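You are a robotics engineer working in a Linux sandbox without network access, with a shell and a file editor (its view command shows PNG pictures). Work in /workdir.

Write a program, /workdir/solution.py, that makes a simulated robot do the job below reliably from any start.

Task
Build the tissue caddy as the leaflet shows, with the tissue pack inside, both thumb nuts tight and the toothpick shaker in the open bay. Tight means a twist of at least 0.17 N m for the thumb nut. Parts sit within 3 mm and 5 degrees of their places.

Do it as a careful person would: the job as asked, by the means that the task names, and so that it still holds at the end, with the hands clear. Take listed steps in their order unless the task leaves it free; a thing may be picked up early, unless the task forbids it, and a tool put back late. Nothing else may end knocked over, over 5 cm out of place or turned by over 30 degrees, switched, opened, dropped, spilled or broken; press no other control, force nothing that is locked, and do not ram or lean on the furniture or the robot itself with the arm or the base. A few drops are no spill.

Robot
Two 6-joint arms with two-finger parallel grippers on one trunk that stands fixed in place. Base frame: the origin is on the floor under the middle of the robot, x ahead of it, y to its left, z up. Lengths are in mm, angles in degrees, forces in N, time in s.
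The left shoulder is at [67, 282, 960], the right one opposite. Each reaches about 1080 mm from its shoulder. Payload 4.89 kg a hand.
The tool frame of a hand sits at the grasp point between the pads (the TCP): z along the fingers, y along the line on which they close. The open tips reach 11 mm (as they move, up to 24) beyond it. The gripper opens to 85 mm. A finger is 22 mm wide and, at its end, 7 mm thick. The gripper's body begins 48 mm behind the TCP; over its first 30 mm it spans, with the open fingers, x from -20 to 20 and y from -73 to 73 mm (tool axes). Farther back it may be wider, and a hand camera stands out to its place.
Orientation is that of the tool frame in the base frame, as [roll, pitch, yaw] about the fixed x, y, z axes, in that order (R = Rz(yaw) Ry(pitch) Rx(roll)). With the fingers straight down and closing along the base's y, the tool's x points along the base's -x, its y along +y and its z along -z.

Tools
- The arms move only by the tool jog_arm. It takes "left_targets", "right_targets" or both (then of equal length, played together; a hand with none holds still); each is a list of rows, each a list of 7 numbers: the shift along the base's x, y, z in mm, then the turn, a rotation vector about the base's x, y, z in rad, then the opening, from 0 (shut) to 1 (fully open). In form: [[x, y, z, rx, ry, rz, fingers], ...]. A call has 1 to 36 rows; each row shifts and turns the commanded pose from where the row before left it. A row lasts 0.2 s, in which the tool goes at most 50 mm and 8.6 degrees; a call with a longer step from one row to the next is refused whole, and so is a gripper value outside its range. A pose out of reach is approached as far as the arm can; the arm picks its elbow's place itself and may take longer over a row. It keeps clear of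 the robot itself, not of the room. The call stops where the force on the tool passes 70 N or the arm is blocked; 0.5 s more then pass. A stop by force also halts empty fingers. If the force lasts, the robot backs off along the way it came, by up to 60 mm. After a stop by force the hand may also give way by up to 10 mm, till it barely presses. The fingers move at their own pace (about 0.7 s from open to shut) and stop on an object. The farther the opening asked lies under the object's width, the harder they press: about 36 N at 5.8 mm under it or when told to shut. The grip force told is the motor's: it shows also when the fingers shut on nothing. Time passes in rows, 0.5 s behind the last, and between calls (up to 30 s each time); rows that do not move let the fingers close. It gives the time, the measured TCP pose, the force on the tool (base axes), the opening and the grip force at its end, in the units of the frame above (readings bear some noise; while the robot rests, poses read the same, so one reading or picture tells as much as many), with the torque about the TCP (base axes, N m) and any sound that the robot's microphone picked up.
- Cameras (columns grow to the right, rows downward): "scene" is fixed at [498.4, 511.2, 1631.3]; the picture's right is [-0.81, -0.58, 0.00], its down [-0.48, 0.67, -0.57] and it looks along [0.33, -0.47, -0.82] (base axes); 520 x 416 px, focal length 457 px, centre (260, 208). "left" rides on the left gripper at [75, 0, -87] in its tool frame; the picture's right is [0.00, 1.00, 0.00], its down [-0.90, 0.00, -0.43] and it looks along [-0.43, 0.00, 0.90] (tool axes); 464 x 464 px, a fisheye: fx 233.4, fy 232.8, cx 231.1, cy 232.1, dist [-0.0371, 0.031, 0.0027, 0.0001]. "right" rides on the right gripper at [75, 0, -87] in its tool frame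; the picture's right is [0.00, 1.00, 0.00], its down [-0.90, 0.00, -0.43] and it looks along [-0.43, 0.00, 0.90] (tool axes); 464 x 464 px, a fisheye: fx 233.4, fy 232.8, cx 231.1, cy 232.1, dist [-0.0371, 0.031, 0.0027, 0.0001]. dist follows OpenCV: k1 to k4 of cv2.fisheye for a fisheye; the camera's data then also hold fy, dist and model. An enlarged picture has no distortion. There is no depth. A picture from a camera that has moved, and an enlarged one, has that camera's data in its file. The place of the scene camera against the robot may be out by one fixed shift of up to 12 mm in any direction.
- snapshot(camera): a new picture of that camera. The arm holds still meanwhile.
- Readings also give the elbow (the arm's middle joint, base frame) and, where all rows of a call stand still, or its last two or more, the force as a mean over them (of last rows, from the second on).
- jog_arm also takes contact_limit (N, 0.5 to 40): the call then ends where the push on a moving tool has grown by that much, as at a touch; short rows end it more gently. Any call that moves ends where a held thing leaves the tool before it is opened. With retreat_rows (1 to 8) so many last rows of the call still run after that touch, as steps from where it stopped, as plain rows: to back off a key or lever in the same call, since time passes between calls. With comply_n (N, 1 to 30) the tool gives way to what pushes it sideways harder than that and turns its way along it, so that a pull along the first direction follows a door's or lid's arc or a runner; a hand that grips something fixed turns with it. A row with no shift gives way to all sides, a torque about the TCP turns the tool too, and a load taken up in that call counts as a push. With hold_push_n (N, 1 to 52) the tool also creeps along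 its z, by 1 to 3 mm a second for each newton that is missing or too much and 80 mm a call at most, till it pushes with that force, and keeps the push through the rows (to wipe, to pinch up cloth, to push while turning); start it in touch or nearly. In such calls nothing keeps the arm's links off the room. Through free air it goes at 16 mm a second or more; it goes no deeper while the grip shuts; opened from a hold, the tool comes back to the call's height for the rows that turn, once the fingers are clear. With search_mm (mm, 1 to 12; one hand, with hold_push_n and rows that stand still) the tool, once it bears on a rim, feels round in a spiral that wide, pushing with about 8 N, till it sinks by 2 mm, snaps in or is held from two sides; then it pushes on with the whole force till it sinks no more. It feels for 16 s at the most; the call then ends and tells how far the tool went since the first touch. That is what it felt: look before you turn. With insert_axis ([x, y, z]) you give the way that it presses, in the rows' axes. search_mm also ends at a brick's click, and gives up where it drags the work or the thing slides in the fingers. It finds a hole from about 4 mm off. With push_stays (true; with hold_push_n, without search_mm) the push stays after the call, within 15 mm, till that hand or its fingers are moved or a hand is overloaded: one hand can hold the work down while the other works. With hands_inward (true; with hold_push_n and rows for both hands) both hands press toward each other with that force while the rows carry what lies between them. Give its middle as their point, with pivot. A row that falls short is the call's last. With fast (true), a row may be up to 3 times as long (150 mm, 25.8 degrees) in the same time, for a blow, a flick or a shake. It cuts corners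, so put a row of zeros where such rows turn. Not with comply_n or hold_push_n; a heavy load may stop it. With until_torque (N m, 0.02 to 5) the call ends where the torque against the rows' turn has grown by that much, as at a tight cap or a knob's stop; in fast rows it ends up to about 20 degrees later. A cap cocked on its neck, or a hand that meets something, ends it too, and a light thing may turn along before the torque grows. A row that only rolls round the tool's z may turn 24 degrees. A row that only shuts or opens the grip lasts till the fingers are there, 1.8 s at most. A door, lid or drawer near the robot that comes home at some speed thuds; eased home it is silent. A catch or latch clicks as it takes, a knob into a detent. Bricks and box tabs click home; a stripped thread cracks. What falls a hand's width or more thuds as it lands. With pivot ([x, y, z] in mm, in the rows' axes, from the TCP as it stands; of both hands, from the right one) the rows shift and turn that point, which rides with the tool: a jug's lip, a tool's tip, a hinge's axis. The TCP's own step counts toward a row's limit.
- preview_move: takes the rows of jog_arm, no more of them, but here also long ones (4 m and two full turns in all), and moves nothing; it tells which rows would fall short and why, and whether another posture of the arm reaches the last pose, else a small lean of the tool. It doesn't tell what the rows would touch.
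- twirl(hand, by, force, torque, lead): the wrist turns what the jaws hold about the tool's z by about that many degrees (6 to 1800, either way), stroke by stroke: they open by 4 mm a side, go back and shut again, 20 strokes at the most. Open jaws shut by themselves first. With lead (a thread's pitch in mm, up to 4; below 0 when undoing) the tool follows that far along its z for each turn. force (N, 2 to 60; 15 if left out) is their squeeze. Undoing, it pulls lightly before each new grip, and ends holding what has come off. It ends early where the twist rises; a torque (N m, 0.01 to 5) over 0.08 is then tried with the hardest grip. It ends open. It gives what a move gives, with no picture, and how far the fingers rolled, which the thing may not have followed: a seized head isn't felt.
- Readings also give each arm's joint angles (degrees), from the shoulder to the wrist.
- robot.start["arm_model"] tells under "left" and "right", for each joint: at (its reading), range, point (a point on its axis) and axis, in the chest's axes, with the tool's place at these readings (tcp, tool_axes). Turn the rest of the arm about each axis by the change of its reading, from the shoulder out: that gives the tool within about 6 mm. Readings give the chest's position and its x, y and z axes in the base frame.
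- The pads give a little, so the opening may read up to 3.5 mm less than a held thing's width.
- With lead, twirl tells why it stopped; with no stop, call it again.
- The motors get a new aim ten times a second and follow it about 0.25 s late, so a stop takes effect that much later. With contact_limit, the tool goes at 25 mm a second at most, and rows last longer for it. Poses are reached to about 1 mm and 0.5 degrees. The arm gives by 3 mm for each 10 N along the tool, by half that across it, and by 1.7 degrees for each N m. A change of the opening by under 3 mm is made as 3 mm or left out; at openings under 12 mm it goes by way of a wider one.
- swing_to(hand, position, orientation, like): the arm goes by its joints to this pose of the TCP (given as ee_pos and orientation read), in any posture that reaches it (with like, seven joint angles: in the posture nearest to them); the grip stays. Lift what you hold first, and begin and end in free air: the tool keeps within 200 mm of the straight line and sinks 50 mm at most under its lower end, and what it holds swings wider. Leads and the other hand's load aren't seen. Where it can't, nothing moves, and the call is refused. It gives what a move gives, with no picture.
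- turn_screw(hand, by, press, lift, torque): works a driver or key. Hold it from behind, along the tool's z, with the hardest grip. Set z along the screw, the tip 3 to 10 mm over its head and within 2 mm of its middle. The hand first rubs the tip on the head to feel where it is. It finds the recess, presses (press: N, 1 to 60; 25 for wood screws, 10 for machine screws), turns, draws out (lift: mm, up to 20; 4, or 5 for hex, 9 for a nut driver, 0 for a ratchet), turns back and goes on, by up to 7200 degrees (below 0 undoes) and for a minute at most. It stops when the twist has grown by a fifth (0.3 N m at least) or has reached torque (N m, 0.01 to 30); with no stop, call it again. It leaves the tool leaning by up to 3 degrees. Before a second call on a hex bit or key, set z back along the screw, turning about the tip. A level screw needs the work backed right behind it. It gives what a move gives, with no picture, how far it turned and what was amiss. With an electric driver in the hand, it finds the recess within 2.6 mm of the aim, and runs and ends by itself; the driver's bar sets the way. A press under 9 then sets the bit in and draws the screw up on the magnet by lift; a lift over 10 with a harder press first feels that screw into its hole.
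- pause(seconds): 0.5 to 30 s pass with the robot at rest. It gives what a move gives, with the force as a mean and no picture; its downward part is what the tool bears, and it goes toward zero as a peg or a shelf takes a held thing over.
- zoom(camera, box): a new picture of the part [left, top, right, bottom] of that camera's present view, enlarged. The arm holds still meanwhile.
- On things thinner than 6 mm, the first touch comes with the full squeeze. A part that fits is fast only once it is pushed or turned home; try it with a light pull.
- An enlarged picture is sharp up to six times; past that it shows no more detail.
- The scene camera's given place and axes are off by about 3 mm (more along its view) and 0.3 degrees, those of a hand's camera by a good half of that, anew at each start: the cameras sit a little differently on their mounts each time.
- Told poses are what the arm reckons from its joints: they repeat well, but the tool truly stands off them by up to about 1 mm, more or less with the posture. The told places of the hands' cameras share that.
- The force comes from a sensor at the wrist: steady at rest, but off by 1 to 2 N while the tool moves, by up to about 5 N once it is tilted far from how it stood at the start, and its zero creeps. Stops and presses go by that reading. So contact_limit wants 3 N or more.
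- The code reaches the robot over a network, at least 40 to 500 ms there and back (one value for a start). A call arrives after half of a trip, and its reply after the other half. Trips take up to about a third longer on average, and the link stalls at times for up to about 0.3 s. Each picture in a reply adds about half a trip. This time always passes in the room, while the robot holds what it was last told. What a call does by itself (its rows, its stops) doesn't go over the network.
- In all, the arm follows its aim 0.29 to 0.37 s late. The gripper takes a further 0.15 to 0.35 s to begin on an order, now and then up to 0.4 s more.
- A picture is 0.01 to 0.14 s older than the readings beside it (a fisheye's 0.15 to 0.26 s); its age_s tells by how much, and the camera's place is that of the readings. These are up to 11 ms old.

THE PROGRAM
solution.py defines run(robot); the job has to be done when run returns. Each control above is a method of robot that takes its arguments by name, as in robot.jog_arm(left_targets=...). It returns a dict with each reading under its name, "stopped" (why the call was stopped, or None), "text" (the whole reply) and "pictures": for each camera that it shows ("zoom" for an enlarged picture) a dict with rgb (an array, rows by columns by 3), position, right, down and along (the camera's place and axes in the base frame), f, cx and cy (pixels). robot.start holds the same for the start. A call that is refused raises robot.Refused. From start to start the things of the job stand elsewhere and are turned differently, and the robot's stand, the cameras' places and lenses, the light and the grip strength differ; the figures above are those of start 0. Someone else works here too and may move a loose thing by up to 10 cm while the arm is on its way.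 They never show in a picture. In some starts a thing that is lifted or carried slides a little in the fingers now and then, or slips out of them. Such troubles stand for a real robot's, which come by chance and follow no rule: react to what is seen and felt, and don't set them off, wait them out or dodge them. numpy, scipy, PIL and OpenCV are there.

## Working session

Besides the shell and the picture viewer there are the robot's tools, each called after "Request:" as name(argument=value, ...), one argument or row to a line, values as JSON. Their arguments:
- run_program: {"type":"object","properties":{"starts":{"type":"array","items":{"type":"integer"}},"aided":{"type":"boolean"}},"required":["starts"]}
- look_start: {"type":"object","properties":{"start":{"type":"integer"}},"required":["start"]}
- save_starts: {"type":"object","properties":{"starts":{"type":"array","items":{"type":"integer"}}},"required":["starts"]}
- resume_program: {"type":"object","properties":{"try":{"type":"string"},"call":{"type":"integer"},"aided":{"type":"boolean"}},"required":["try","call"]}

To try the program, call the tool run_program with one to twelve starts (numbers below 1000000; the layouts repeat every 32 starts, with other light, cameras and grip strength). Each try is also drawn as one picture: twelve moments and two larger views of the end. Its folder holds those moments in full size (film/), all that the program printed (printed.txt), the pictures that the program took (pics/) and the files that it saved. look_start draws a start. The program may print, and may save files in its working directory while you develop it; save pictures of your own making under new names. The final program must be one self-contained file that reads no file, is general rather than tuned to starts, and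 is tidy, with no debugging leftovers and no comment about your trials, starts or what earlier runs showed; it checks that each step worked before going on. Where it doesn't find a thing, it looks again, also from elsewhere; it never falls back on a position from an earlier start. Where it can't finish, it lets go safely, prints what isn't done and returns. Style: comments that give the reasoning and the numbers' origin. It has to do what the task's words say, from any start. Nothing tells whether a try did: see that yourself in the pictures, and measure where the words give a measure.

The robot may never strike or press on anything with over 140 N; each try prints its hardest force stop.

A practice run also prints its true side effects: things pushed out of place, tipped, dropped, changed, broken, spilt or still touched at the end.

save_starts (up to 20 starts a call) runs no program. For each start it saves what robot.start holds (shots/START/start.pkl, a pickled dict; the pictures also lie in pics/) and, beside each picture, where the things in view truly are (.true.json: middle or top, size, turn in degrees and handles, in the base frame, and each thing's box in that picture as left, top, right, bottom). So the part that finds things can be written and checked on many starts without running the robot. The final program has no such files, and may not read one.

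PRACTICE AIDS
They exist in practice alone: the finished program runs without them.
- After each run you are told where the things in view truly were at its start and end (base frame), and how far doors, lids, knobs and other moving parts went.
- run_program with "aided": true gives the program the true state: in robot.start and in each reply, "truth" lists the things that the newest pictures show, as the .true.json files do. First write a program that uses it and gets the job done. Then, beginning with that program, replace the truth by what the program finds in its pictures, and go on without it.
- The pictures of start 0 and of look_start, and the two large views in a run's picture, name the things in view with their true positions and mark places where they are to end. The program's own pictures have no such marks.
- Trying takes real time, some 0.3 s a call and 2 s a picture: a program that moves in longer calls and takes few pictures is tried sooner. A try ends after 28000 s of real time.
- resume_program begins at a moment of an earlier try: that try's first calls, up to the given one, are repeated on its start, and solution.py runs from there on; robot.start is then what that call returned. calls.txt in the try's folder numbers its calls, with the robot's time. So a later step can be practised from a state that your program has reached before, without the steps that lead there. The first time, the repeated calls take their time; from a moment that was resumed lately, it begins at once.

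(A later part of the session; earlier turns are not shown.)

```bash
cd /workdir; cat src/c_vision.py
```

```text
# --------------------------------------------------------------------------------------------
# Seeing: colours, and outlines of known shapes
# --------------------------------------------------------------------------------------------

# Each colour's first and last hue (the angle of log red/green against log green/blue, with the
# table as white) and its least strength. The limits lie midway between the measured colours.
HUES = {"walnut": (15, 53, 0.10), "pine": (53, 70, 0.17), "brass": (68, 105, 0.45),
        "dull brass": (62, 110, 0.2), "green": (112, 168, 0.12), "blue": (195, 250, 0.06)}


def ramp(value, start, end):
    return np.clip((value - start) / (end - start), 0, 1)


def log_colour(rgb):
    return np.log(rgb.astype(np.float32) + 4)


class Picture:
    """An undistorted picture with its camera's pose and the solids that may hide things in it."""

    def __init__(self, data, white, mount=np.eye(4), blockers=()):
        self.rgb, self.f = data["rgb"], data["f"]
        self.centre = np.array([data["cx"], data["cy"]]) - 0.5  # told from the pixels' corner
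        self.size = np.array(self.rgb.shape[1::-1])
        self.told = shift(*data["position"])
        axes = np.column_stack([data["right"], data["down"], data["along"]])
        self.told[:3, :3] = Rotation.from_matrix(axes).as_matrix()
        self.pose = self.told @ mount
        self.blockers = list(blockers)
        # Dividing by the table's colour takes out the camera's cast and the light's strength.
        self.logs = log_colour(cv2.GaussianBlur(self.rgb.astype(np.float32), (0, 0), 0.7)) - white
        self.masks = {}

    @property
    def eye(self):
        return self.pose[:3, 3]

    def pixels(self, points):
        local = (points - self.eye) @ self.pose[:3, :3]
        return self.centre + self.f * local[..., :2] / np.maximum(local[..., 2:], 1.0)

    def rays(self, pixels):
        flat = (np.asarray(pixels, float) - self.centre) / self.f
        return np.concatenate([flat, np.ones_like(flat[..., :1])], -1) @ self.pose[:3, :3].T

    def on_level(self, pixels, height):
        rays = self.rays(pixels)
        return self.eye + rays * (height - self.eye[2]) / rays[..., 2:]

    def holds(self, pixels, margin=1):
        return ((pixels >= margin) & (pixels <= self.size - 1 - margin)).all(-1)

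    def mask(self, colour):
        """How well each pixel fits a part's colour, from 0 to 1."""
        if colour not in self.masks:
            red, green, blue = np.moveaxis(self.logs, -1, 0)
            strength = np.hypot(red - green, green - blue)
            if colour == "black":
                fit = ramp(green, -0.8, -1.2) * ramp(strength, 0.36, 0.24)
            elif colour == "white":
                fit = ramp(green, -1.0, -0.7) * ramp(strength, 0.16, 0.10)
            else:
                first, last, weakest = HUES[colour]
                hue = np.degrees(np.arctan2(green - blue, red - green)) % 360
                if colour == "blue":  # shadows are faintly blue too, but they aren't bright
                    weakest = weakest + 0.12 * ramp(green, -0.05, -0.3)
                fit = ramp(hue, first - 3, first + 3) * ramp(hue, last + 3, last - 3)
                fit *= ramp(strength, 0.7 * weakest, 1.3 * weakest) * ramp(green, -2.6, -2.2)
            self.masks[colour] = fit.astype(np.float32)
        return self.masks[colour]

    def read(self, image, pixels):
        return map_coordinates(image, [pixels[..., 1], pixels[..., 0]], order=1, mode="nearest")

    def hidden(self, points, others=(), colour=None):
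        return obscured(self.eye, points, self.blockers + list(others), colour)

    def outline(self, shape, pose, others, width):
        """The shape's outline where it is in clear view for width pixels on both sides.

        Gives the points (in the shape's frame), their pixels and their outward normals."""
        eye = carry(inv(pose), self.eye)
        points, along, face_a, face_b = np.moveaxis(shape.edges, 1, 0)
        rays = points - eye
        keep = (dots(rays, face_a) < 0) != (dots(rays, face_b) < 0)
        out = unit(np.cross(rays[keep], along[keep]))
        out *= np.sign(dots(out, (face_a + face_b)[keep]))[:, None]
        points = points[keep] + out * shape.radii[keep, None]
        pixel = np.linalg.norm(points - eye, axis=1, keepdims=True) / self.f
        world, world_out = carry(pose, points), out @ pose[:3, :3].T * pixel
        pixels = self.pixels(world)
        tangent = unit(self.pixels(carry(pose, points + along[keep] * 0.1)) - pixels)
        normals = tangent[:, ::-1] * [1, -1]
        normals *= np.sign(dots(normals, self.pixels(world + world_out) - pixels))[:, None]
        good = self.holds(pixels, width + 2) & ((world - self.eye) @ self.pose[:3, 2] > 20)
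        for step in (-width, 1, width):
            beside = world + world_out * step
            good &= ~self.hidden(beside, others, shape.colour)
            if step > 0:
                entries = shape.entries(pose, self.eye, beside - self.eye)
                entries[shape.owners[keep], np.arange(len(beside))] = np.inf  # no piece hides itself
                good &= np.isinf(entries).all(0)
        return points[good], pixels[good], normals[good]

    def match_edges(self, shape, pose, others, width):
        """Finds the true edge within width pixels of each outline point.

        Gives the points that have one, the edge's pixels and normals, and the number tried."""
        points, pixels, normals = self.outline(shape, pose, others, min(width, 5))
        if not len(points):
            return points, pixels, normals, 0
        offsets = np.arange(-width - 3, width + 3.1, 0.5)
        lines = pixels[:, None] + offsets[:, None] * normals[:, None]
        sideways = normals[:, None, ::-1] * [1, -1]
        # The colour mask tells which edge is the part's own: its colour inside, none outside.
        fit = sum(self.read(self.mask(shape.colour), lines + k * sideways) for k in (-1, 0, 1)) / 3
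        drop = np.zeros_like(fit)
        drop[:, 6:-6] = (fit[:, :-12] + fit[:, 2:-10] - fit[:, 10:-2] - fit[:, 12:]) / 2
        # The plain picture's steepest step there tells where it is to a fraction of a pixel.
        slope = np.linalg.norm([
            gaussian_filter1d(sum(self.read(plane, lines + k * sideways) for k in (-1, 0, 1)), 1.6, order=1)
            for plane in np.moveaxis(self.rgb.astype(np.float32), -1, 0)], axis=0)
        peaks = (slope >= np.roll(slope, 1, 1)) & (slope >= np.roll(slope, -1, 1)) & (drop > 0.45)
        merit = peaks * drop * np.sqrt(slope) * (1 - 0.5 * np.abs(offsets) / width)
        rows, best = np.arange(len(points)), merit.argmax(1).clip(1, len(offsets) - 2)
        before, top, after = (slope[rows, best + k] for k in (-1, 0, 1))
        found = offsets[best] + 0.25 * (before - after) / np.minimum(before - 2 * top + after, -1e-6)
        good = merit[rows, best] > 0
        return points[good], (pixels + found[:, None] * normals)[good], normals[good], len(points)


# How loose each of a pose's six numbers is: at rest on the table, on a known level, and fallen.
ON_TABLE, ON_LEVEL, ANY_WAY = (30, 30, 0.7, 0.1, 0.1, 30), (10, 10, 0.05, 0.02, 0.02, 5), (30, 30, 10, 15, 15, 30)


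class Fit:
    """A shape to be fitted: a guess of its pose and how loose that is, along and about some axes.

    Once fitted it has a pose, and the count and share of its outline points on true edges."""

    def __init__(self, shape, guess, loose=ON_TABLE, axes=None):
        self.shape, self.pose, self.loose = shape, guess, np.asarray(loose, float)
        self.axes = shift(*guess[:3, 3]) if axes is None else axes
        self.local = inv(self.axes) @ guess
        self.count, self.share = 0, 0.0

    def posed(self, step):
        return self.axes @ nudge(step) @ self.local


def fit_outlines(fits, pictures, others=(), widths=(14, 7, 3, 2), shaky=(), shake=(1,) * 6):
    """Moves shapes till their outlines lie on the pictures' edges, searching ever more narrowly.

    The pictures in shaky share an error in their camera's pose, as loose as shake. It is fitted
    along with the shapes and returned."""
    loose = np.concatenate([fit.loose for fit in fits] + [shake])
    steps, cameras = np.zeros(len(loose)), {picture: picture.pose for picture in shaky}
    for width in widths:
        matches = [[picture.match_edges(fit.shape, fit.pose, list(others) + [
            (other.shape, other.pose) for other in fits if other is not fit], width)
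            for picture in pictures] for fit in fits]

        def misses(steps):
            correction, found = nudge(steps[-6:]), []
            for picture in shaky:
                picture.pose = cameras[picture] @ correction
            for fit, step, matched in zip(fits, steps.reshape(-1, 6), matches):
                fit.pose = fit.posed(step)
                found.append(np.concatenate([dots(picture.pixels(carry(fit.pose, points)) - pixels, normals)
                                             for picture, (points, pixels, normals, _) in zip(pictures, matched)]))
            return found

        def weighed(steps):
            # Far misses are other things' edges and count little. Neighbouring points share
            # their errors, so the guess is weighed as if a point were good to one pixel only.
            scale, miss = 0.2 + width / 6, np.concatenate(misses(steps))
            return np.r_[np.sign(miss) * scale * np.sqrt(np.log1p((miss / scale) ** 2)), steps / loose]

        steps = least_squares(weighed, steps, x_scale=np.minimum(loose, 1), max_nfev=20).x
        for fit, miss, matched in zip(fits, misses(steps), matches):
            fit.count = int((np.abs(miss) < 1.3).sum())
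            fit.share = fit.count / max(sum(match[3] for match in matched), 1)
    return nudge(steps[-6:])


def best_fit(shape, guesses, loose, pictures, others, widths, axes=None):
    """Fits a shape from each of several guesses, and gives the fit that explains the most edges."""
    fits = [Fit(shape, guess, loose, axes) for guess in guesses]
    for fit in fits:
        fit_outlines([fit], pictures, others, widths)
    return max(fits, key=lambda fit: fit.count * fit.share)


def table_grid(xs, ys, level, cell):
    return np.stack(np.meshgrid(np.arange(*xs, cell), np.arange(*ys, cell), [level], indexing="ij"), -1)[:, :, 0]


def candidates(shape, rest, yaws, picture, others, area):
    """Where a picture shows something of a shape's colour and silhouette: (score, pose) pairs.

    rest is the shape's pose when it rests at x = y = 0; area gives the spans of x and y to search."""
    corners = carry(rest, np.concatenate([piece.corners for piece in shape.pieces if piece.colour]))
    size, level = np.linalg.norm(np.ptp(corners, axis=0)), corners[:, 2].min() + 0.3 * np.ptp(corners[:, 2])
    cell = max(2.0, size / 55)
    grid = table_grid(*area, level, cell)
    pixels = picture.pixels(grid)
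    flat = (picture.read(picture.mask(shape.colour), pixels) * picture.holds(pixels)).astype(np.float32)
    spots = flat > 0.1
    flat[spots] *= ~picture.hidden(grid[spots], others)
    _, _, boxes, middles = cv2.connectedComponentsWithStats((flat > 0.5).astype(np.uint8))
    half, found = int(size / cell), []
    padded = cv2.copyMakeBorder(flat, *[half] * 4, cv2.BORDER_CONSTANT)
    for (left, top, width, height, cells), middle in zip(boxes[1:], middles[1:]):
        if cells * cell ** 2 < 0.015 * size ** 2:
            continue
        # Perspective leans a silhouette, so it is drawn for the place of this very patch.
        here = grid[round(middle[1]), round(middle[0]), :2]
        window = padded[top:top + height + 2 * half, left:left + width + 2 * half]
        scored = []
        for yaw in yaws:
            kernel = np.zeros((2 * half + 1,) * 2, np.uint8)
            for piece in sorted(shape.pieces, key=lambda piece: not piece.colour):
                seen = picture.on_level(picture.pixels(carry(place(*here, 0, yaw) @ rest, piece.corners)), level)
                polygon = cv2.convexHull(np.int32(((seen[:, :2] - here)[:, ::-1] / cell + half) * 8))
                cv2.fillConvexPoly(kernel, polygon, 1 if piece.colour else 2, shift=3)
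            inside, around = kernel == 1, (cv2.dilate(kernel, np.ones((7, 7))) > 0) & (kernel == 0)
            weights = (inside / max(inside.sum(), 1) - around / around.sum()).astype(np.float32)
            _, score, _, (column, row) = cv2.minMaxLoc(cv2.matchTemplate(window, weights, cv2.TM_CCORR))
            scored.append((score, place(*grid[top + row, left + column, :2], 0, yaw) @ rest))
        # The best of each half turn goes on: a frame looks much the same from either end.
        for part in (scored[:30], scored[30:]):
            found += sorted(part, key=lambda pair: -pair[0])[:1]
    return found


def locate(shape, rests, pictures, others, area):
    """Every place where the pictures show the shape, as Fits, the most convincing first."""
    fits = []
    for rest, yaws in rests:
        guesses = [guess for picture in pictures for guess in candidates(shape, rest, yaws, picture, others, area)]
        for score, guess in sorted(guesses, key=lambda pair: -pair[0])[:6]:
            if score > 0.25:
                fit = Fit(shape, guess)
                fit_outlines([fit], pictures, others, (8, 4, 2))
                fit.score = score
                if fit.share > 0.4 and fit.count >= 10:
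                    fits.append(fit)
    return sorted(fits, key=lambda fit: -fit.share - fit.score)


def right_way_round(shape, pose, pictures):
    """Checks what an outline leaves open: which end of a nut, the shaker or the pack is its top."""
    def brightness(points, channel=1):
        return np.array([picture.read(picture.logs[..., channel], picture.pixels(points)) for picture in pictures])

    if shape is PACK:  # its top has a white band, and its underside is 0.4 more blue than red
        votes = 0
        for side in (-1, 1):
            band = carry(pose, [(x, 0, PACK_HEIGHT * (side > 0)) for x in range(-30, 31, 10)])
            facing = np.array([side * pose[:3, 2] @ unit(picture.eye - band[3]) for picture in pictures])
            blue = np.median(brightness(band, 2) - brightness(band, 0), axis=1)
            votes += side * np.maximum(facing - 0.15, 0) @ np.sign(0.17 - blue)
        return votes >= 0
    if shape is NUT_BODY and abs(pose[2, 2]) > 0.9:
        face = carry(pose, shape.middle) + table_grid((-6, 7), (-6, 7), NUT_HEIGHT / 2, 1).reshape(-1, 3)
        # The top's brightness varies by 0.1 at the most, that of the boss with its hole by 0.22 or more.
        return (brightness(face).std(axis=1).mean() < 0.16) == (pose[2, 2] > 0)
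    if shape is SHAKER and abs(pose[2, 2]) < 0.5:  # its white cap is brighter than the shadow at its foot
        at_cap, past_foot = brightness(carry(pose, [Z * 77, Z * -9]) + Z * 17).mean(axis=0)
        return at_cap > past_foot
    return True


def sort_panels(rack, pictures):
    """Tells the panels in a rack apart by how far their pine reaches from the middle.

    Gives their kinds, their slots and a Fit of them all together, which has the rack's pose."""
    def pine(pose, xs):  # pine in every view of a point means that a panel fills it
        points = carry(pose, [(side * x, 0, z) for side in (-1, 1) for x in xs for z in (35, 45, 55)])
        return np.mean(np.min([p.read(p.mask("pine"), p.pixels(points)) for p in pictures], axis=0))

    def filled(pose):
        return sum(pine(pose @ slot, (5, 20)) - pine(pose @ slot @ shift(y=y), (5, 20)) / 2
                   for slot in RACK_SLOTS for y in (-10, 10))

    # The rack's ends are mostly hidden, so the panels tell where it is along its length.
    rack = best_fit(FULL_RACK, [rack], ON_TABLE, pictures, (), (14, 7, 3, 2)).pose
    rack = max((rack @ shift(y=y) for y in range(-48, 49)), key=filled)
    slots = sorted(RACK_SLOTS, key=lambda slot: pine(rack @ slot, (45, 55, 65)))
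    slots = sorted(slots[:5], key=lambda slot: pine(rack @ slot, (29, 31, 33))) + slots[5:]
    kinds = ["short"] * 2 + ["cross"] * 3 + ["long"] * 2
    pieces = [Piece(carry(slot, PANELS[kind].corners), "pine", 0.6) for kind, slot in zip(kinds, slots)]
    return kinds, slots, best_fit(Shape(pieces + [Piece(piece.corners) for piece in RACK.pieces]), [rack], ON_TABLE, pictures, (), (8, 4, 3))


def table_white(data):
    """The table's colour in a picture from above: most of the work area is bare."""
    picture = Picture(data, 0.0)
    pixels = picture.pixels(table_grid((680, 960), (-450, 450), TABLE, 8))
    pixels = pixels[picture.holds(pixels)].astype(int)
    return np.median(picture.logs[pixels[:, 1], pixels[:, 0]], axis=0)


def table_edge(pictures):
    """The x at which the dark floor gives way to the bright table."""
    grid = table_grid((520, 720), (-400, 400), TABLE, 2)
    rises = []
    for picture in pictures:
        pixels = picture.pixels(grid)
        rise = gaussian_filter1d(picture.read(picture.logs[..., 1], pixels), 1.5, axis=0, order=1)
        rises.append(np.clip(rise, 0, 0.05) * picture.holds(pixels))
    return float(grid[sum(rises).sum(1).argmax(), 0, 0])


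def find_leaflet(pictures, others):
    """The leaflet's pose, or None: it shows as a wide patch that is warmer than the table."""
    cell, half = 4.0, 62
    grid = table_grid((920, 1240), (-640, 640), TABLE, cell)
    votes = np.zeros(grid.shape[:2], np.float32)
    for picture in pictures:
        pixels = picture.pixels(grid)
        warmth = picture.read(gaussian_filter(picture.logs[..., 0] - picture.logs[..., 2], 1), pixels)
        # The paper is 0.11 warmer; in shadow the table is colder and in full light a little warmer.
        votes += (2 * ramp(warmth, 0.04, 0.09) - 1) * (picture.holds(pixels) & ~picture.hidden(grid, others))
    votes = cv2.copyMakeBorder(votes.clip(-1, 1), half, half, 0, 0, cv2.BORDER_CONSTANT)
    around = table_grid((-half, half + 1), (-half, half + 1), 0, 1) * cell
    best, pose = 0.9, None
    for yaw in np.arange(-24, 24.1, 1.5):
        back, along, _ = np.moveaxis(carry(place(0, 0, 0, -yaw), around), -1, 0)
        sheet = (back > 0) & (back < 50) & (np.abs(along) < 210)
        bare = (back > -24) & (back < 50) & (np.abs(along) < 235) & ~sheet
        scores = cv2.matchTemplate(votes, np.float32(sheet / sheet.sum() - bare / bare.sum()), cv2.TM_CCORR)
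        _, score, _, (column, row) = cv2.minMaxLoc(scores)
        if score > best:
            best, pose = score, place(*grid[row, column + half], yaw)
    return pose
```

```bash
cd /workdir; cat src/d_arm.py
```

```text
# --------------------------------------------------------------------------------------------
# An arm with its gripper and camera
# --------------------------------------------------------------------------------------------

class Arm:
    ROW_SHIFT, ROW_TURN, ROWS = 48.0, 8.4, 36  # just inside what jog_arm takes
    WRIST_RANGE = 168.0  # the last joint ends at 175 degrees

    def __init__(self, link, name):
        self.link, self.name = link, name
        self.side = 1 if name == "left" else -1
        self.opening, self.grasp = self.width, None
        self.mount, self.white = np.eye(4), None
        # The arm's lengths, from its model: the shoulder, elbow and first wrist axes are parallel.
        model = link.state["arm_model"][name]
        points, across = np.array(model["point"]), np.array(model["axis"][1])
        flat = points - np.outer(points @ across, across)
        self.base = points[0] + link.state["chest position"]
        self.offset = (points[6] - points[0]) @ across
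        self.span = np.linalg.norm(flat[3] - flat[1]) + np.linalg.norm(flat[4] - flat[3])
        self.wrist = np.linalg.norm(np.cross(flat[6] - flat[4], model["axis"][6]))
        self.hand = (np.array(model["tcp"]) - points[5]) @ np.array(model["tool_axes"])[:, 2]

    @property
    def pose(self):
        pose = shift(*self.link.state[self.name + "_ee_pos"])
        angles = self.link.state[self.name + "_orientation"]
        pose[:3, :3] = Rotation.from_euler("xyz", angles, degrees=True).as_matrix()
        return pose

    @property
    def width(self):
        return self.link.state[self.name + "_gripper_width"]

    @property
    def force(self):
        return np.array(self.link.state[self.name + "_contact_force"])

    @property
    def torque(self):
        return np.array(self.link.state[self.name + "_torque"])

    def wrist_place(self, pose):
        """For a tool pose: the first wrist joint from the base, the wrist's link and the arm's bearing."""
        centre = pose[:3, 3] - self.hand * pose[:3, 2] - self.base
        radius = max(math.hypot(*centre[:2]), abs(self.offset) + 1)
        bearing = math.degrees(math.atan2(centre[1], centre[0]) - math.asin(self.offset / radius))
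        across = heading(bearing + 90)
        link = unit(np.cross(pose[:3, 2], across))
        return centre - self.wrist * link - self.offset * across, link, bearing

    def posture(self, pose):
        """For a tool pose: the reach to spare, the last joint's angle and the arm's bearing."""
        joint, link, bearing = self.wrist_place(pose)
        roll = math.degrees(math.atan2(link @ pose[:3, 1], -link @ pose[:3, 0]))
        return self.span - np.linalg.norm(joint), roll, bearing

    def reaches(self, pose, spare=8.0):
        reach, roll, _ = self.posture(pose)
        # The wrist's housing is 55 mm in radius, and has to pass over things 95 mm high.
        clear = self.base[2] + self.wrist_place(pose)[0][2] > TABLE + 150
        return reach >= spare and abs(roll) <= self.WRIST_RANGE and clear

    def upright_reach(self, height):
        """How far from its base's axis the hand gets with the fingers straight down."""
        return 900 + self.posture(hand_pose((self.base[0] + 900, self.base[1], height)))[0]

    def outward(self, point):
        return unit((np.asarray(point) - self.base) * [1, 1, 0])

    def drawn_in(self, pose, spare=8.0):
        """The pose, drawn toward the shoulder as far as it takes to be in reach."""
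        for _ in range(8):
            lack = spare - self.posture(pose)[0]
            if lack < 0.2:
                break
            pose = shift(*(-lack * self.outward(pose[:3, 3]))) @ pose
        return pose

    def between(self, start, end, speed, turn_speed, eased=True):
        """Poses for the rows of a straight move that turns the way the wrist allows."""
        ends = []
        for pose in (start, end):
            yaw, lean = yaw_and_lean(pose)
            _, roll, bearing = self.posture(pose)
            ends.append(np.r_[pose[:3, 3], bearing - roll + wrap(yaw - bearing + roll), lean])
        change = ends[1] - ends[0]
        count = max(1, math.ceil(np.linalg.norm(change[:3]) / speed),
                    math.ceil((abs(change[3]) + np.linalg.norm(change[4:])) / turn_speed))
        shares = np.arange(1, count + 1) / count
        if eased and count > 2:  # half-length first and last rows keep a held thing from being jerked
            shares = np.r_[(np.arange(count) + 0.5) / count, 1]
        rows = [ends[0] + change * share for share in shares]
        return [self.drawn_in(hand_pose(row[:3], row[3], row[4:]), 2.0) for row in rows]

    def move(self, *goals, speed=42.0, rest=0, **options):
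        """Goes through the goals in straight lines, at speed mm a row; gives why it stopped."""
        poses = [self.pose]
        for k, goal in enumerate(goals):
            poses += poses[-1:] * (k > 0)  # the arm lags, and would cut the corner without a halt
            poses += self.between(poses[-1], goal, speed, self.ROW_TURN * 0.95)
        return self.follow(poses, rest, **options)

    def glide(self, goals, speed=10.0):
        """Goes slowly through goals that lie along one smooth way."""
        poses = [self.pose]
        for goal in goals:
            poses += self.between(poses[-1], goal, speed, speed / 3, eased=False)
        return self.follow(poses, 1)

    def follow(self, poses, rest, **options):
        rows = []
        for before, after in zip(poses, poses[1:]):
            step = np.r_[after[:3, 3] - before[:3, 3], steps_of(after @ inv(before))[3:]]
            parts = math.ceil(max(np.linalg.norm(step[:3]) / self.ROW_SHIFT,
                                  np.linalg.norm(step[3:]) / self.ROW_TURN, 1))
            rows += [np.r_[step[:3], np.radians(step[3:])] / parts] * parts
        return self.jog(rows + [np.zeros(6)] * rest, **options)

    def jog(self, rows, **options):
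        rows = [[*map(float, row), min(1.0, max(0.0, self.opening / 85))] for row in rows]
        for first in range(0, len(rows), self.ROWS):
            reply = self.link.call("jog_arm", **{self.name + "_targets": rows[first:first + self.ROWS]}, **options)
            if reply["stopped"]:
                return reply["stopped"]
        return None

    def settle(self, goal, limits, tip):
        """Brings a point of the tool to where the goal has it, closer than a plain move does.

        The arm takes no step under 1 mm or 0.5 degrees along any of the tool's axes, so a small
        error can't be corrected directly. A short trip out and back leaves a new small error on
        that axis alone, and such trips are made till all six are within their limits."""
        trips = np.zeros(6)
        for _ in range(16):
            error = steps_of(shift(*-tip) @ inv(goal) @ self.pose @ shift(*tip))
            wrong = np.abs(error) > limits
            if not wrong.any():
                return
            trips += wrong
            out = wrong * np.array([4.0, 4.0, -4.0, 2.5, 2.5, 2.5])
            back = -out - wrong * error / np.maximum(trips, 1) ** 0.7  # averages the scatter out
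            axes = self.pose[:3, :3]
            rows = [np.r_[axes @ step[:3], axes @ np.radians(step[3:])] for step in (out, 0 * out, back)]
            self.expect(self.jog(rows + [np.zeros(6)]))

    def expect(self, stopped):
        if stopped:
            raise Trouble(f"the {self.name} arm was stopped: {stopped}")

    def holds(self):
        # The pads give, so the opening may read up to 3.5 mm under the thing's width. The pack bulges.
        return max(self.grasp.width - 4.5, 1.5) < self.width < 1.05 * self.grasp.width + 2

    def solid(self):
        return gripper(self.width), self.pose

    def set_opening(self, opening):
        self.opening = opening
        self.jog([np.zeros(6)] * 2)
        return self.width

    def photograph(self, points, others=(), margin=8):
        """An enlarged picture from the hand's camera that takes in the points."""
        local = carry(inv(self.pose @ CAMERA_ON_HAND), points)
        lens = self.link.state["lenses"][self.name]
        angles = np.arctan2(np.linalg.norm(local[:, :2], axis=1), local[:, 2])
        pixels = unit(local[:, :2]) * angles[:, None] * lens["f"] + [lens["cx"], lens["cy"]]
        # Beyond 0.8 rad from the axis an undistorted picture is stretched too much to be of use.
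        low, high = (np.clip(edge, 45, 419) for edge in (pixels.min(0) - margin, pixels.max(0) + margin))
        half = max(55.0, *(high - low) / 2)  # finer pixels would only show the shapes' own errors
        middle = np.clip((low + high) / 2, 45 + half, 419 - half)
        box = [int(round(value)) for value in (*(middle - half), *(middle + half))]
        data = self.link.call("zoom", camera=self.name, box=box)["pictures"]["zoom"]
        hand = (gripper(self.width, camera=False), self.pose)
        if self.white is None:
            self.white = table_white(data)
        return Picture(data, self.white, self.mount, [hand, *others])


def view_pose(target, azimuth, elevation, span):
    """The tool pose that puts the camera span mm from a target, on the given side and steepness.

    The target lies 15 degrees off the tool's z, where the fingers don't hide it."""
    eye = target + span * (math.cos(math.radians(elevation)) * heading(azimuth)
                           + math.sin(math.radians(elevation)) * Z)
    pose = hand_pose((0, 0, 0), azimuth + 180, heading(azimuth + 90) * (75 - elevation))
    return shift(*(eye - carry(pose, CAMERA_ON_HAND[:3, 3]))) @ pose


class Link:
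    """The robot, with its latest readings."""

    def __init__(self, robot):
        self.robot, self.state = robot, dict(robot.start)
        self.state["lenses"] = robot.start["pictures"]

    def call(self, name, **arguments):
        try:
            reply = getattr(self.robot, name)(**arguments)
        except self.robot.Refused as refusal:
            raise Trouble(f"{name} was refused: {refusal}") from refusal
        self.state.update(reply)
        return reply
```

```bash
cd /workdir; cat src/e_bench.py
```

```text
# --------------------------------------------------------------------------------------------
# The things on the table, and keeping track of them
# --------------------------------------------------------------------------------------------

ONE_WAY, HALF_TURN, FULL_TURN = range(1), range(0, 180, 6), range(0, 360, 6)


def over_table(shape, pose):
    return pose[2, 3] + shape.span(pose[2, :3])[0] - TABLE


def laid(shape, pose, up, spot):
    """The pose, turned till the shape's direction up is upright and moved to a spot on the table."""
    up = pose[:3, :3] @ up
    pose = turn(unit(np.cross(up, Z)) * angle_between(up, Z)) @ pose
    return shift(*(spot[:2] - carry(pose, shape.middle)[:2]), -over_table(shape, pose)) @ pose


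@dataclasses.dataclass(eq=False)
class Thing:
    """A thing, how it is handled, and where it is: free, or on a carrier (a hand or a thing)."""

    name: str
    shape: Shape
    yaws: range = ONE_WAY  # the turns that a search tries; just one for a round thing
    levels: tuple = (0,)  # how high over the table its underside may rest
    falls: tuple = ()  # the turn vectors that lay it down, in the ways that it can lie
    grips: list = ()  # where the fingertips may end, each with the hand's yaw
    width: float = 0.0  # between the pads
    opening: float = 0.0  # of the jaws that come for it
    release: float = 0.0  # the opening that lets it go in the caddy, where room is short
    play: tuple = (10, 0.1, 10, 0.02, 10, 0.02)  # in the pads it can slide and swing, but only in their plane
    limits: tuple = (1, 1, 2, 1, 1, 1)  # how exactly it is lined up: a third of its clearance or so
    short_of: float = 0.0  # how far above its seat it is let go
    slack: float = 3.0  # how far from its seat it may seem to be: more if its outline is vague
    top: Shape = None  # what shows of it in its seat, where that isn't its shape
    body: Shape = None  # what shows of it when it may have fallen, likewise
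    carrier: object = None
    local: np.ndarray = None  # its pose on the carrier; None till it is found
    origin: np.ndarray = None  # where it was last picked up
    seat: np.ndarray = None  # where on the frame it is bound for
    watched_from: tuple = ()  # the hand poses from which it was measured over that seat
    misses: int = 0  # how often it has been tried beside that measure

    @property
    def pose(self):
        return self.local if self.carrier is None else self.carrier.pose @ self.local

    @property
    def middle(self):
        return carry(self.pose, self.shape.middle)

    @property
    def round(self):
        return self.yaws == ONE_WAY

    @property
    def up(self):
        """Which of its own directions points up, in the rest that is nearest to its pose."""
        up = self.pose[2, :3]
        if self.round and abs(up[2]) < 0.9:
            return up
        axis = np.abs(up).argmax()
        return np.eye(3)[axis] * np.sign(up[axis])

    @property
    def fallen(self):
        return self.up[2] < 1

    def points(self):
        return carry(self.pose, self.shape.corners)

    def rests(self, level, fallen=True):
        """Its poses at rest over x = y = 0, each with the turns about the vertical to try."""
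        ways = [(np.zeros(3), self.yaws)]
        ways += [(fall, ONE_WAY if self.round and 180 in fall else FULL_TURN) for fall in self.falls if fallen]
        return [(shift(z=level) @ laid(self.shape, turn(fall), turn(fall)[2, :3], np.zeros(2)), yaws)
                for fall, yaws in ways]

    def put_at(self, pose, carrier=None):
        self.carrier, self.local = carrier, pose if carrier is None else inv(carrier.pose) @ pose

    def seen_at(self, pose):
        """Takes over a fitted pose, less the small errors in height and tilt of a thing at rest."""
        self.put_at(pose, self.carrier)
        if self.carrier is None and angle_between(pose[2, :3], self.up) < 2:
            for level in self.levels:
                if abs(over_table(self.shape, pose) - level) < 3:
                    self.local = shift(z=level) @ laid(self.shape, pose, self.up, self.middle)


def both_ways(point):
    """A grip with the camera on either side."""
    return [(point, 0), (point, 180)]


def all_ways(height):
    return [((0, 0, height), yaw) for yaw in range(0, 360, 15)]


def new_panel(kind):
    # Neighbours in the rack stand 27 mm apart, which leaves room for jaws opened to 19 mm. Beside
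    # the pack there is no room for a finger, so a long panel slides the last 10 mm alone. The
    # grooves leave 0.7 mm across and 1.3 mm along.
    depth, short_of = (20, 10) if kind == "long" else (25, 0)
    yaw_limit = min(0.28, math.degrees(0.36 / PANEL_LENGTHS[kind]))
    return Thing(f"{kind} panel", PANELS[kind], HALF_TURN, falls=(X * 90,),
                 grips=both_ways((0, 0, PANEL_HEIGHT - depth)), width=5, opening=19, release=14,
                 play=(10, 0.3, 10, 0.02, 10, 0.1), limits=(0.3, 0.18, 1, 0.22, 0.3, yaw_limit), short_of=short_of)


class Bench:
    """The two arms and what they know of the table."""

    def __init__(self, robot):
        self.link = Link(robot)
        self.arms = [Arm(self.link, "left"), Arm(self.link, "right")]
        posts = [((x, y, RIM - 26), yaw) for x in POST_XS for y in (-POST_Y, POST_Y) for yaw in range(0, 360, 90)]
        self.frame = Thing("frame", FRAME, FULL_TURN, (2,), grips=posts, width=16, opening=36)
        self.rack = Thing("rack", FULL_RACK, range(-90, 90, 6))
        # The lid is wider than the jaws open: one finger goes into its slot. Only on its stand is
        # there room for the fingertips to reach past it.
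        strips = [grip for y in (32, -32) for z in (-8, 1.6) for grip in both_ways((0, y, z))]
        self.lid = Thing("lid", LID, HALF_TURN, (LID_REST, 0), grips=strips, width=36, opening=52, release=46,
                         play=(10, 1, 4, 1, 6, 0.3), limits=(0.4, 0.4, 1, 0.4, 0.4, 0.25), slack=5)
        self.pack = Thing("tissue pack", PACK, HALF_TURN, falls=(X * 90, Y * 90), grips=both_ways((0, 0, 22)),
                          width=56, opening=74, release=66, limits=(0.6, 0.6, 1, 0.6, 0.6, 1), slack=6)
        self.shaker = Thing("shaker", SHAKER, falls=(Y * 89,), grips=all_ways(56) + all_ways(70), width=40,
                            opening=56, release=47, limits=(0.5, 0.5, 1, 0.4, 0.4, 5), slack=6, top=SHAKER_CAP)
        # A nut may land on the table, the frame's base, the pack or the lid.
        self.nuts = [Thing("thumb nut", NUT, levels=(0, FLOOR, FLOOR + PACK_HEIGHT, RIM + LID_THICKNESS),
                           falls=(Y * 44, Y * 84, Y * 180), grips=all_ways(2), width=23, opening=38, release=33,
                           limits=(0.3, 0.3, 1, 0.4, 0.4, 5), body=NUT_BODY) for _ in STUDS]
        self.leaflet, self.stand = Thing("leaflet", LEAFLET), Thing("lid's stand", LID_STAND)
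        self.panels, self.edge = [], None
        self.doubted = set()  # the things to look for after a mishap

    def things(self):
        return [self.frame, self.rack, self.lid, self.pack, self.shaker, *self.nuts,
                *self.panels, self.leaflet, self.stand]

    def solids(self, *skipped):
        return [(thing.shape, thing.pose) for thing in self.things()
                if thing.local is not None and thing not in skipped]

    def carried(self, carrier):
        return [thing for thing in self.things() if thing.carrier is carrier]

    def other(self, arm):
        return self.arms[arm is self.arms[0]]

    def nearer_arm(self, point):
        return max(self.arms, key=lambda arm: arm.side * point[1])

    def viewer(self, point):
        """The empty hand that is best placed to look at a point, with the other out of its way."""
        arm = self.nearer_arm(point)
        arm = self.other(arm) if self.carried(arm) else arm
        self.park(self.other(arm))
        return arm

    def photograph(self, arm, points, margin=8):
        return arm.photograph(points, [self.other(arm).solid()], margin)

    def travel(self, arm, goal, rest=1):
        """Goes to a pose by way of a height at which hand and load clear every thing."""
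        start, loads = arm.pose, self.carried(arm)
        below = np.concatenate([gripper(arm.width).corners] + [
            carry(shift(z=15) @ load.local, load.shape.corners) for load in loads])  # it may slide that far
        hang = max(-(below @ pose[2, :3]).min() for pose in (start, goal))
        tops = [carry(pose, shape.corners)[:, 2].max() for shape, pose in self.solids(self.leaflet, *loads)
                if over_table(shape, pose) < 60]
        height = max([TABLE + FLOOR + SHAKER_HEIGHT] + tops) + 12 + hang
        vias = [shift(z=height - pose[2, 3]) @ pose for pose in (start, goal) if pose[2, 3] < height - 1]
        # A thing that can roll would go a long way if it fell at speed.
        arm.expect(arm.move(*vias, goal, speed=24 if any(load.round for load in loads) else 42, rest=rest))

    def park(self, arm):
        """Out of the other arm's way: short of the table, unless there is a load that could drop."""
        goal = hand_pose((self.edge + 110, arm.side * 420, 980) if self.carried(arm) else (520, arm.side * 400, 1000))
        if distance(arm.pose, goal) > 5:
            self.travel(arm, goal, rest=0)

    def view(self, arm, pose, points):
        """A picture of some points from an empty hand, taken as near to a pose as it gets."""
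        if arm.pose[2, 3] > TABLE + 170:  # lower down, opening fingers could touch something
            arm.opening = 85
        self.travel(arm, arm.drawn_in(pose), rest=2)
        return self.photograph(arm, points)

    def overview(self, round):
        """A picture of each half of the table; later rounds look from other places."""
        x, y, lean = ((755, 210, 7), (690, 110, 18), (800, 330, 5), (800, 110, 0))[round % 4]
        return [self.view(self.viewer((x, side * y)), hand_pose((x, side * y, 1110), 0, -Y * lean),
                          [(i, side * j, TABLE) for i in (570, 1060) for j in (-90, 510)]) for side in (1, -1)]

    def look_around(self, point, reach):
        """Pictures from two sides of all that lies within some reach of a point on the table."""
        arm, point = self.viewer(point), np.r_[point[:2], TABLE + 30]
        corners = [point + (i, j, 0) for i in (-reach, reach) for j in (-reach, reach)]
        bearing = arm.posture(hand_pose(point))[2]
        return [self.view(arm, view_pose(point, bearing + 180 + side, 62, 200 + reach / 2), corners)
                for side in (-55, 55)]

    def search(self, thing, pictures, fallen=True):
        """Looks for a thing at rest, away from where the others are known to be."""
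        contents, shape = self.carried(thing), fallen and thing.body or thing.shape
        others = self.solids(thing, self.stand, *contents)
        if contents:
            shape = Shape(shape.pieces + [Piece(carry(part.local, piece.corners)) for part in contents
                                          for piece in part.shape.pieces])
        rests = [rest for level in thing.levels[:None if fallen else 1] for rest in thing.rests(level, fallen)]
        for fit in locate(shape, rests, pictures, others, ((self.edge + 4, 1120), (-570, 570))):
            gap = clearance(thing.shape, fit.pose, others)
            if gap > -6 and (gap < 3 or over_table(thing.shape, fit.pose) < thing.levels[0] + 4):  # it can't float
                thing.carrier = None
                thing.seen_at(fit.pose)
                return True
        return False

    def survey(self):
        """Finds the table's edge and every thing on it."""
        for round in range(4):
            pictures = self.overview(round)
            self.edge = self.edge or table_edge(pictures)
            for thing in (self.frame, self.lid, self.rack, self.leaflet, self.pack, self.shaker, *self.nuts):
                if thing is self.leaflet:  # its drawings of the small parts must not be taken for them
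                    thing.put_at(find_leaflet(pictures, self.solids(thing)))
                elif thing.local is None:
                    self.search(thing, pictures, fallen=False)
            if self.lid.local is not None:
                self.stand.put_at(self.lid.pose @ shift(z=-LID_REST))
            missing = [thing.name for thing in self.things() if thing.local is None and thing is not self.leaflet]
            if not missing:
                return
        raise Trouble("not found: " + ", ".join(missing))

    def read_rack(self):
        """Finds which panel stands in which slot."""
        arm = self.viewer(self.rack.middle)
        azimuth = 180 + (yaw_of(self.rack.pose) + 90) % 180 - 90
        pictures = [self.view(arm, view_pose(carry(self.rack.pose, (0, y, 40)), azimuth, 72, 270),
                              carry(self.rack.pose, FULL_RACK.corners * [1.7, 1, 1])) for y in (-55, 55)]
        kinds, slots, fit = sort_panels(self.rack.pose, pictures)
        if fit.share < 0.55:
            self.doubted.add(self.rack)
            raise Trouble("the panels in the rack can't be made out")
        self.rack.seen_at(fit.pose)
        self.rack.shape, self.panels = RACK, [new_panel(kind) for kind in kinds]
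        for panel, slot in zip(self.panels, slots):
            panel.put_at(self.rack.pose @ slot, self.rack)

    def calibrate(self):
        """Finds each camera's true seat on its hand from four views of the frame."""
        for arm in self.arms[::-1]:
            self.park(self.other(arm))
            middle = carry(self.frame.pose, (0, 0, 30))
            bearing = arm.posture(hand_pose(middle))[2]
            pictures = [self.view(arm, view_pose(middle, bearing + 180 + side, 70, span), self.frame.points())
                        for side, span in ((-90, 210), (0, 210), (0, 380), (90, 210))]
            fit = Fit(FRAME, self.frame.pose, (30, 30, 0.3, 0.1, 0.1, 30))
            error = (2, 2, 3, 0.2, 0.2, 0.2)  # the told seat is out by about this much
            mount = fit_outlines([fit], pictures, self.solids(self.frame), shaky=pictures, shake=error)
            if fit.share < 0.7:
                raise Trouble("the frame can't be measured")
            arm.mount = arm.mount @ mount
            self.frame.seen_at(fit.pose)

    def look_at(self, thing, arm, shape=None, loose=ON_TABLE, widths=(24, 12, 5, 2)):
        """Fits a resting thing to one close picture; gives False if it isn't where it was."""
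        picture = self.photograph(arm, thing.points(), margin=14)
        fit = best_fit(shape or thing.fallen and thing.body or thing.shape, [thing.pose], loose, [picture], self.solids(thing), widths)
        if fit.share < 0.45 or fit.count < 10:
            return False
        if thing.round and abs(thing.up[2]) == 1:  # it has no turn of its own
            fit.pose[:3, :3] = thing.pose[:3, :3]
        thing.seen_at(fit.pose)
        return True

    def recognise(self, thing, pictures):
        """Tries where a thing was last, where it was taken from and where it was bound for."""
        guesses = [(thing.body or thing.shape, pose) for pose in (thing.pose, thing.origin) if pose is not None]
        if thing.seat is not None:
            guesses.append((thing.top or thing.shape, self.frame.pose @ thing.seat))
        fits = []
        # A free pose always fits a little better, so a thing counts as level unless that is plainly wrong.
        for loose, trust in [(ON_TABLE, 1.0)] + [(ANY_WAY, 0.6)] * (thing not in (self.frame, self.rack)):
            for shape, guess in guesses:
                fit = best_fit(shape, [guess], loose, pictures, self.solids(thing), (14, 7, 3, 2))
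                if fit.share > 0.5 and fit.count >= 20:
                    fits.append((fit.count * fit.share * trust, fit.pose))
        if fits:
            pose = max(fits, key=lambda pair: pair[0])[1]
            if distance(pose, thing.pose) > 8:
                thing.carrier = None
            thing.seen_at(pose)
            if thing.fallen and clearance(thing.shape, pose, self.solids(thing)) > 4:  # nothing props it up
                thing.put_at(laid(thing.shape, pose, thing.up, thing.middle))
        return bool(fits)

    def hidden_share(self, thing, pose, *more):
        """How much of a thing can't be made out from the camera of a hand at this pose."""
        eye, points = carry(pose, CAMERA_ON_HAND[:3, 3]), carry(thing.pose, thing.shape.skin)
        return obscured(eye, points, self.solids(thing) + list(more), thing.shape.colour).mean()

    def close_views(self, thing):
        """Three close pictures of a thing, from sides as far apart as reach and sight allow."""
        arm, options, pictures = self.viewer(thing.middle), [], []
        for azimuth in range(0, 360, 30):
            for elevation in (55, 75):
                pose = arm.drawn_in(view_pose(thing.middle, azimuth, elevation, 290))
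                if arm.reaches(pose, 2) and clearance(gripper(85), pose, self.solids()) > 20:
                    cost = 2 * self.hidden_share(thing, pose) + elevation / 100
                    options.append((cost, unit(carry(pose, CAMERA_ON_HAND[:3, 3]) - thing.middle), pose))
        for _ in range(3 if options else 0):
            _, side, pose = min(options, key=lambda option: option[0])
            options = [(cost + 3 * max(0, side @ other - 0.5), other, at) for cost, other, at in options]
            pictures.append(self.view(arm, pose, thing.points()))
        return pictures

    def examine(self, thing):
        """Tells from close pictures how a round thing has come to rest."""
        shape, pictures, fits = thing.body or thing.shape, self.close_views(thing), []
        level = min(thing.levels, key=lambda level: abs(level - over_table(shape, thing.pose)))
        coloured = (shape.edges[:, 0].min(0) + shape.edges[:, 0].max(0)) / 2  # this much has been found
        for rest, yaws in thing.rests(level):
            for yaw in range(0, 360, 360 if yaws == ONE_WAY else 45):
                guess = turn(Z * (math.degrees(math.atan2(*thing.pose[1::-1, 2])) + yaw)) @ rest
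                guess = shift(*(carry(thing.pose, coloured) - carry(guess, coloured))[:2]) @ guess
                fit = best_fit(shape, [guess], ON_TABLE, pictures, self.solids(thing), (20, 10, 5, 3))
                if fit.share > 0.35 and right_way_round(shape, fit.pose, pictures):
                    fits.append(fit)
        if fits:
            thing.seen_at(max(fits, key=lambda fit: fit.count * fit.share).pose)
        return bool(fits)

    def find_again(self, thing):
        """Looks for a thing that may have been moved or have fallen: nearby, then everywhere."""
        for round in range(5):
            pictures = self.overview(round - 1) if round else self.look_around(thing.middle, 110 + thing.shape.size / 2)
            for find in (self.recognise, self.search)[round > 0:]:
                if find(thing, pictures) and (not thing.round or self.near_seat(thing) or self.examine(thing)):
                    if thing is self.pack and not right_way_round(PACK, thing.pose, pictures):
                        thing.put_at(thing.pose @ shift(z=PACK_HEIGHT) @ turn(X * 180))
                    return
        raise Trouble(f"the {thing.name} is lost")

    def near_seat(self, thing):
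        """Within 10 mm, a nut is on its stud and the shaker in its bay: there is no room beside them."""
        return thing.seat is not None and distance(thing.pose, self.frame.pose @ thing.seat) < 10
```

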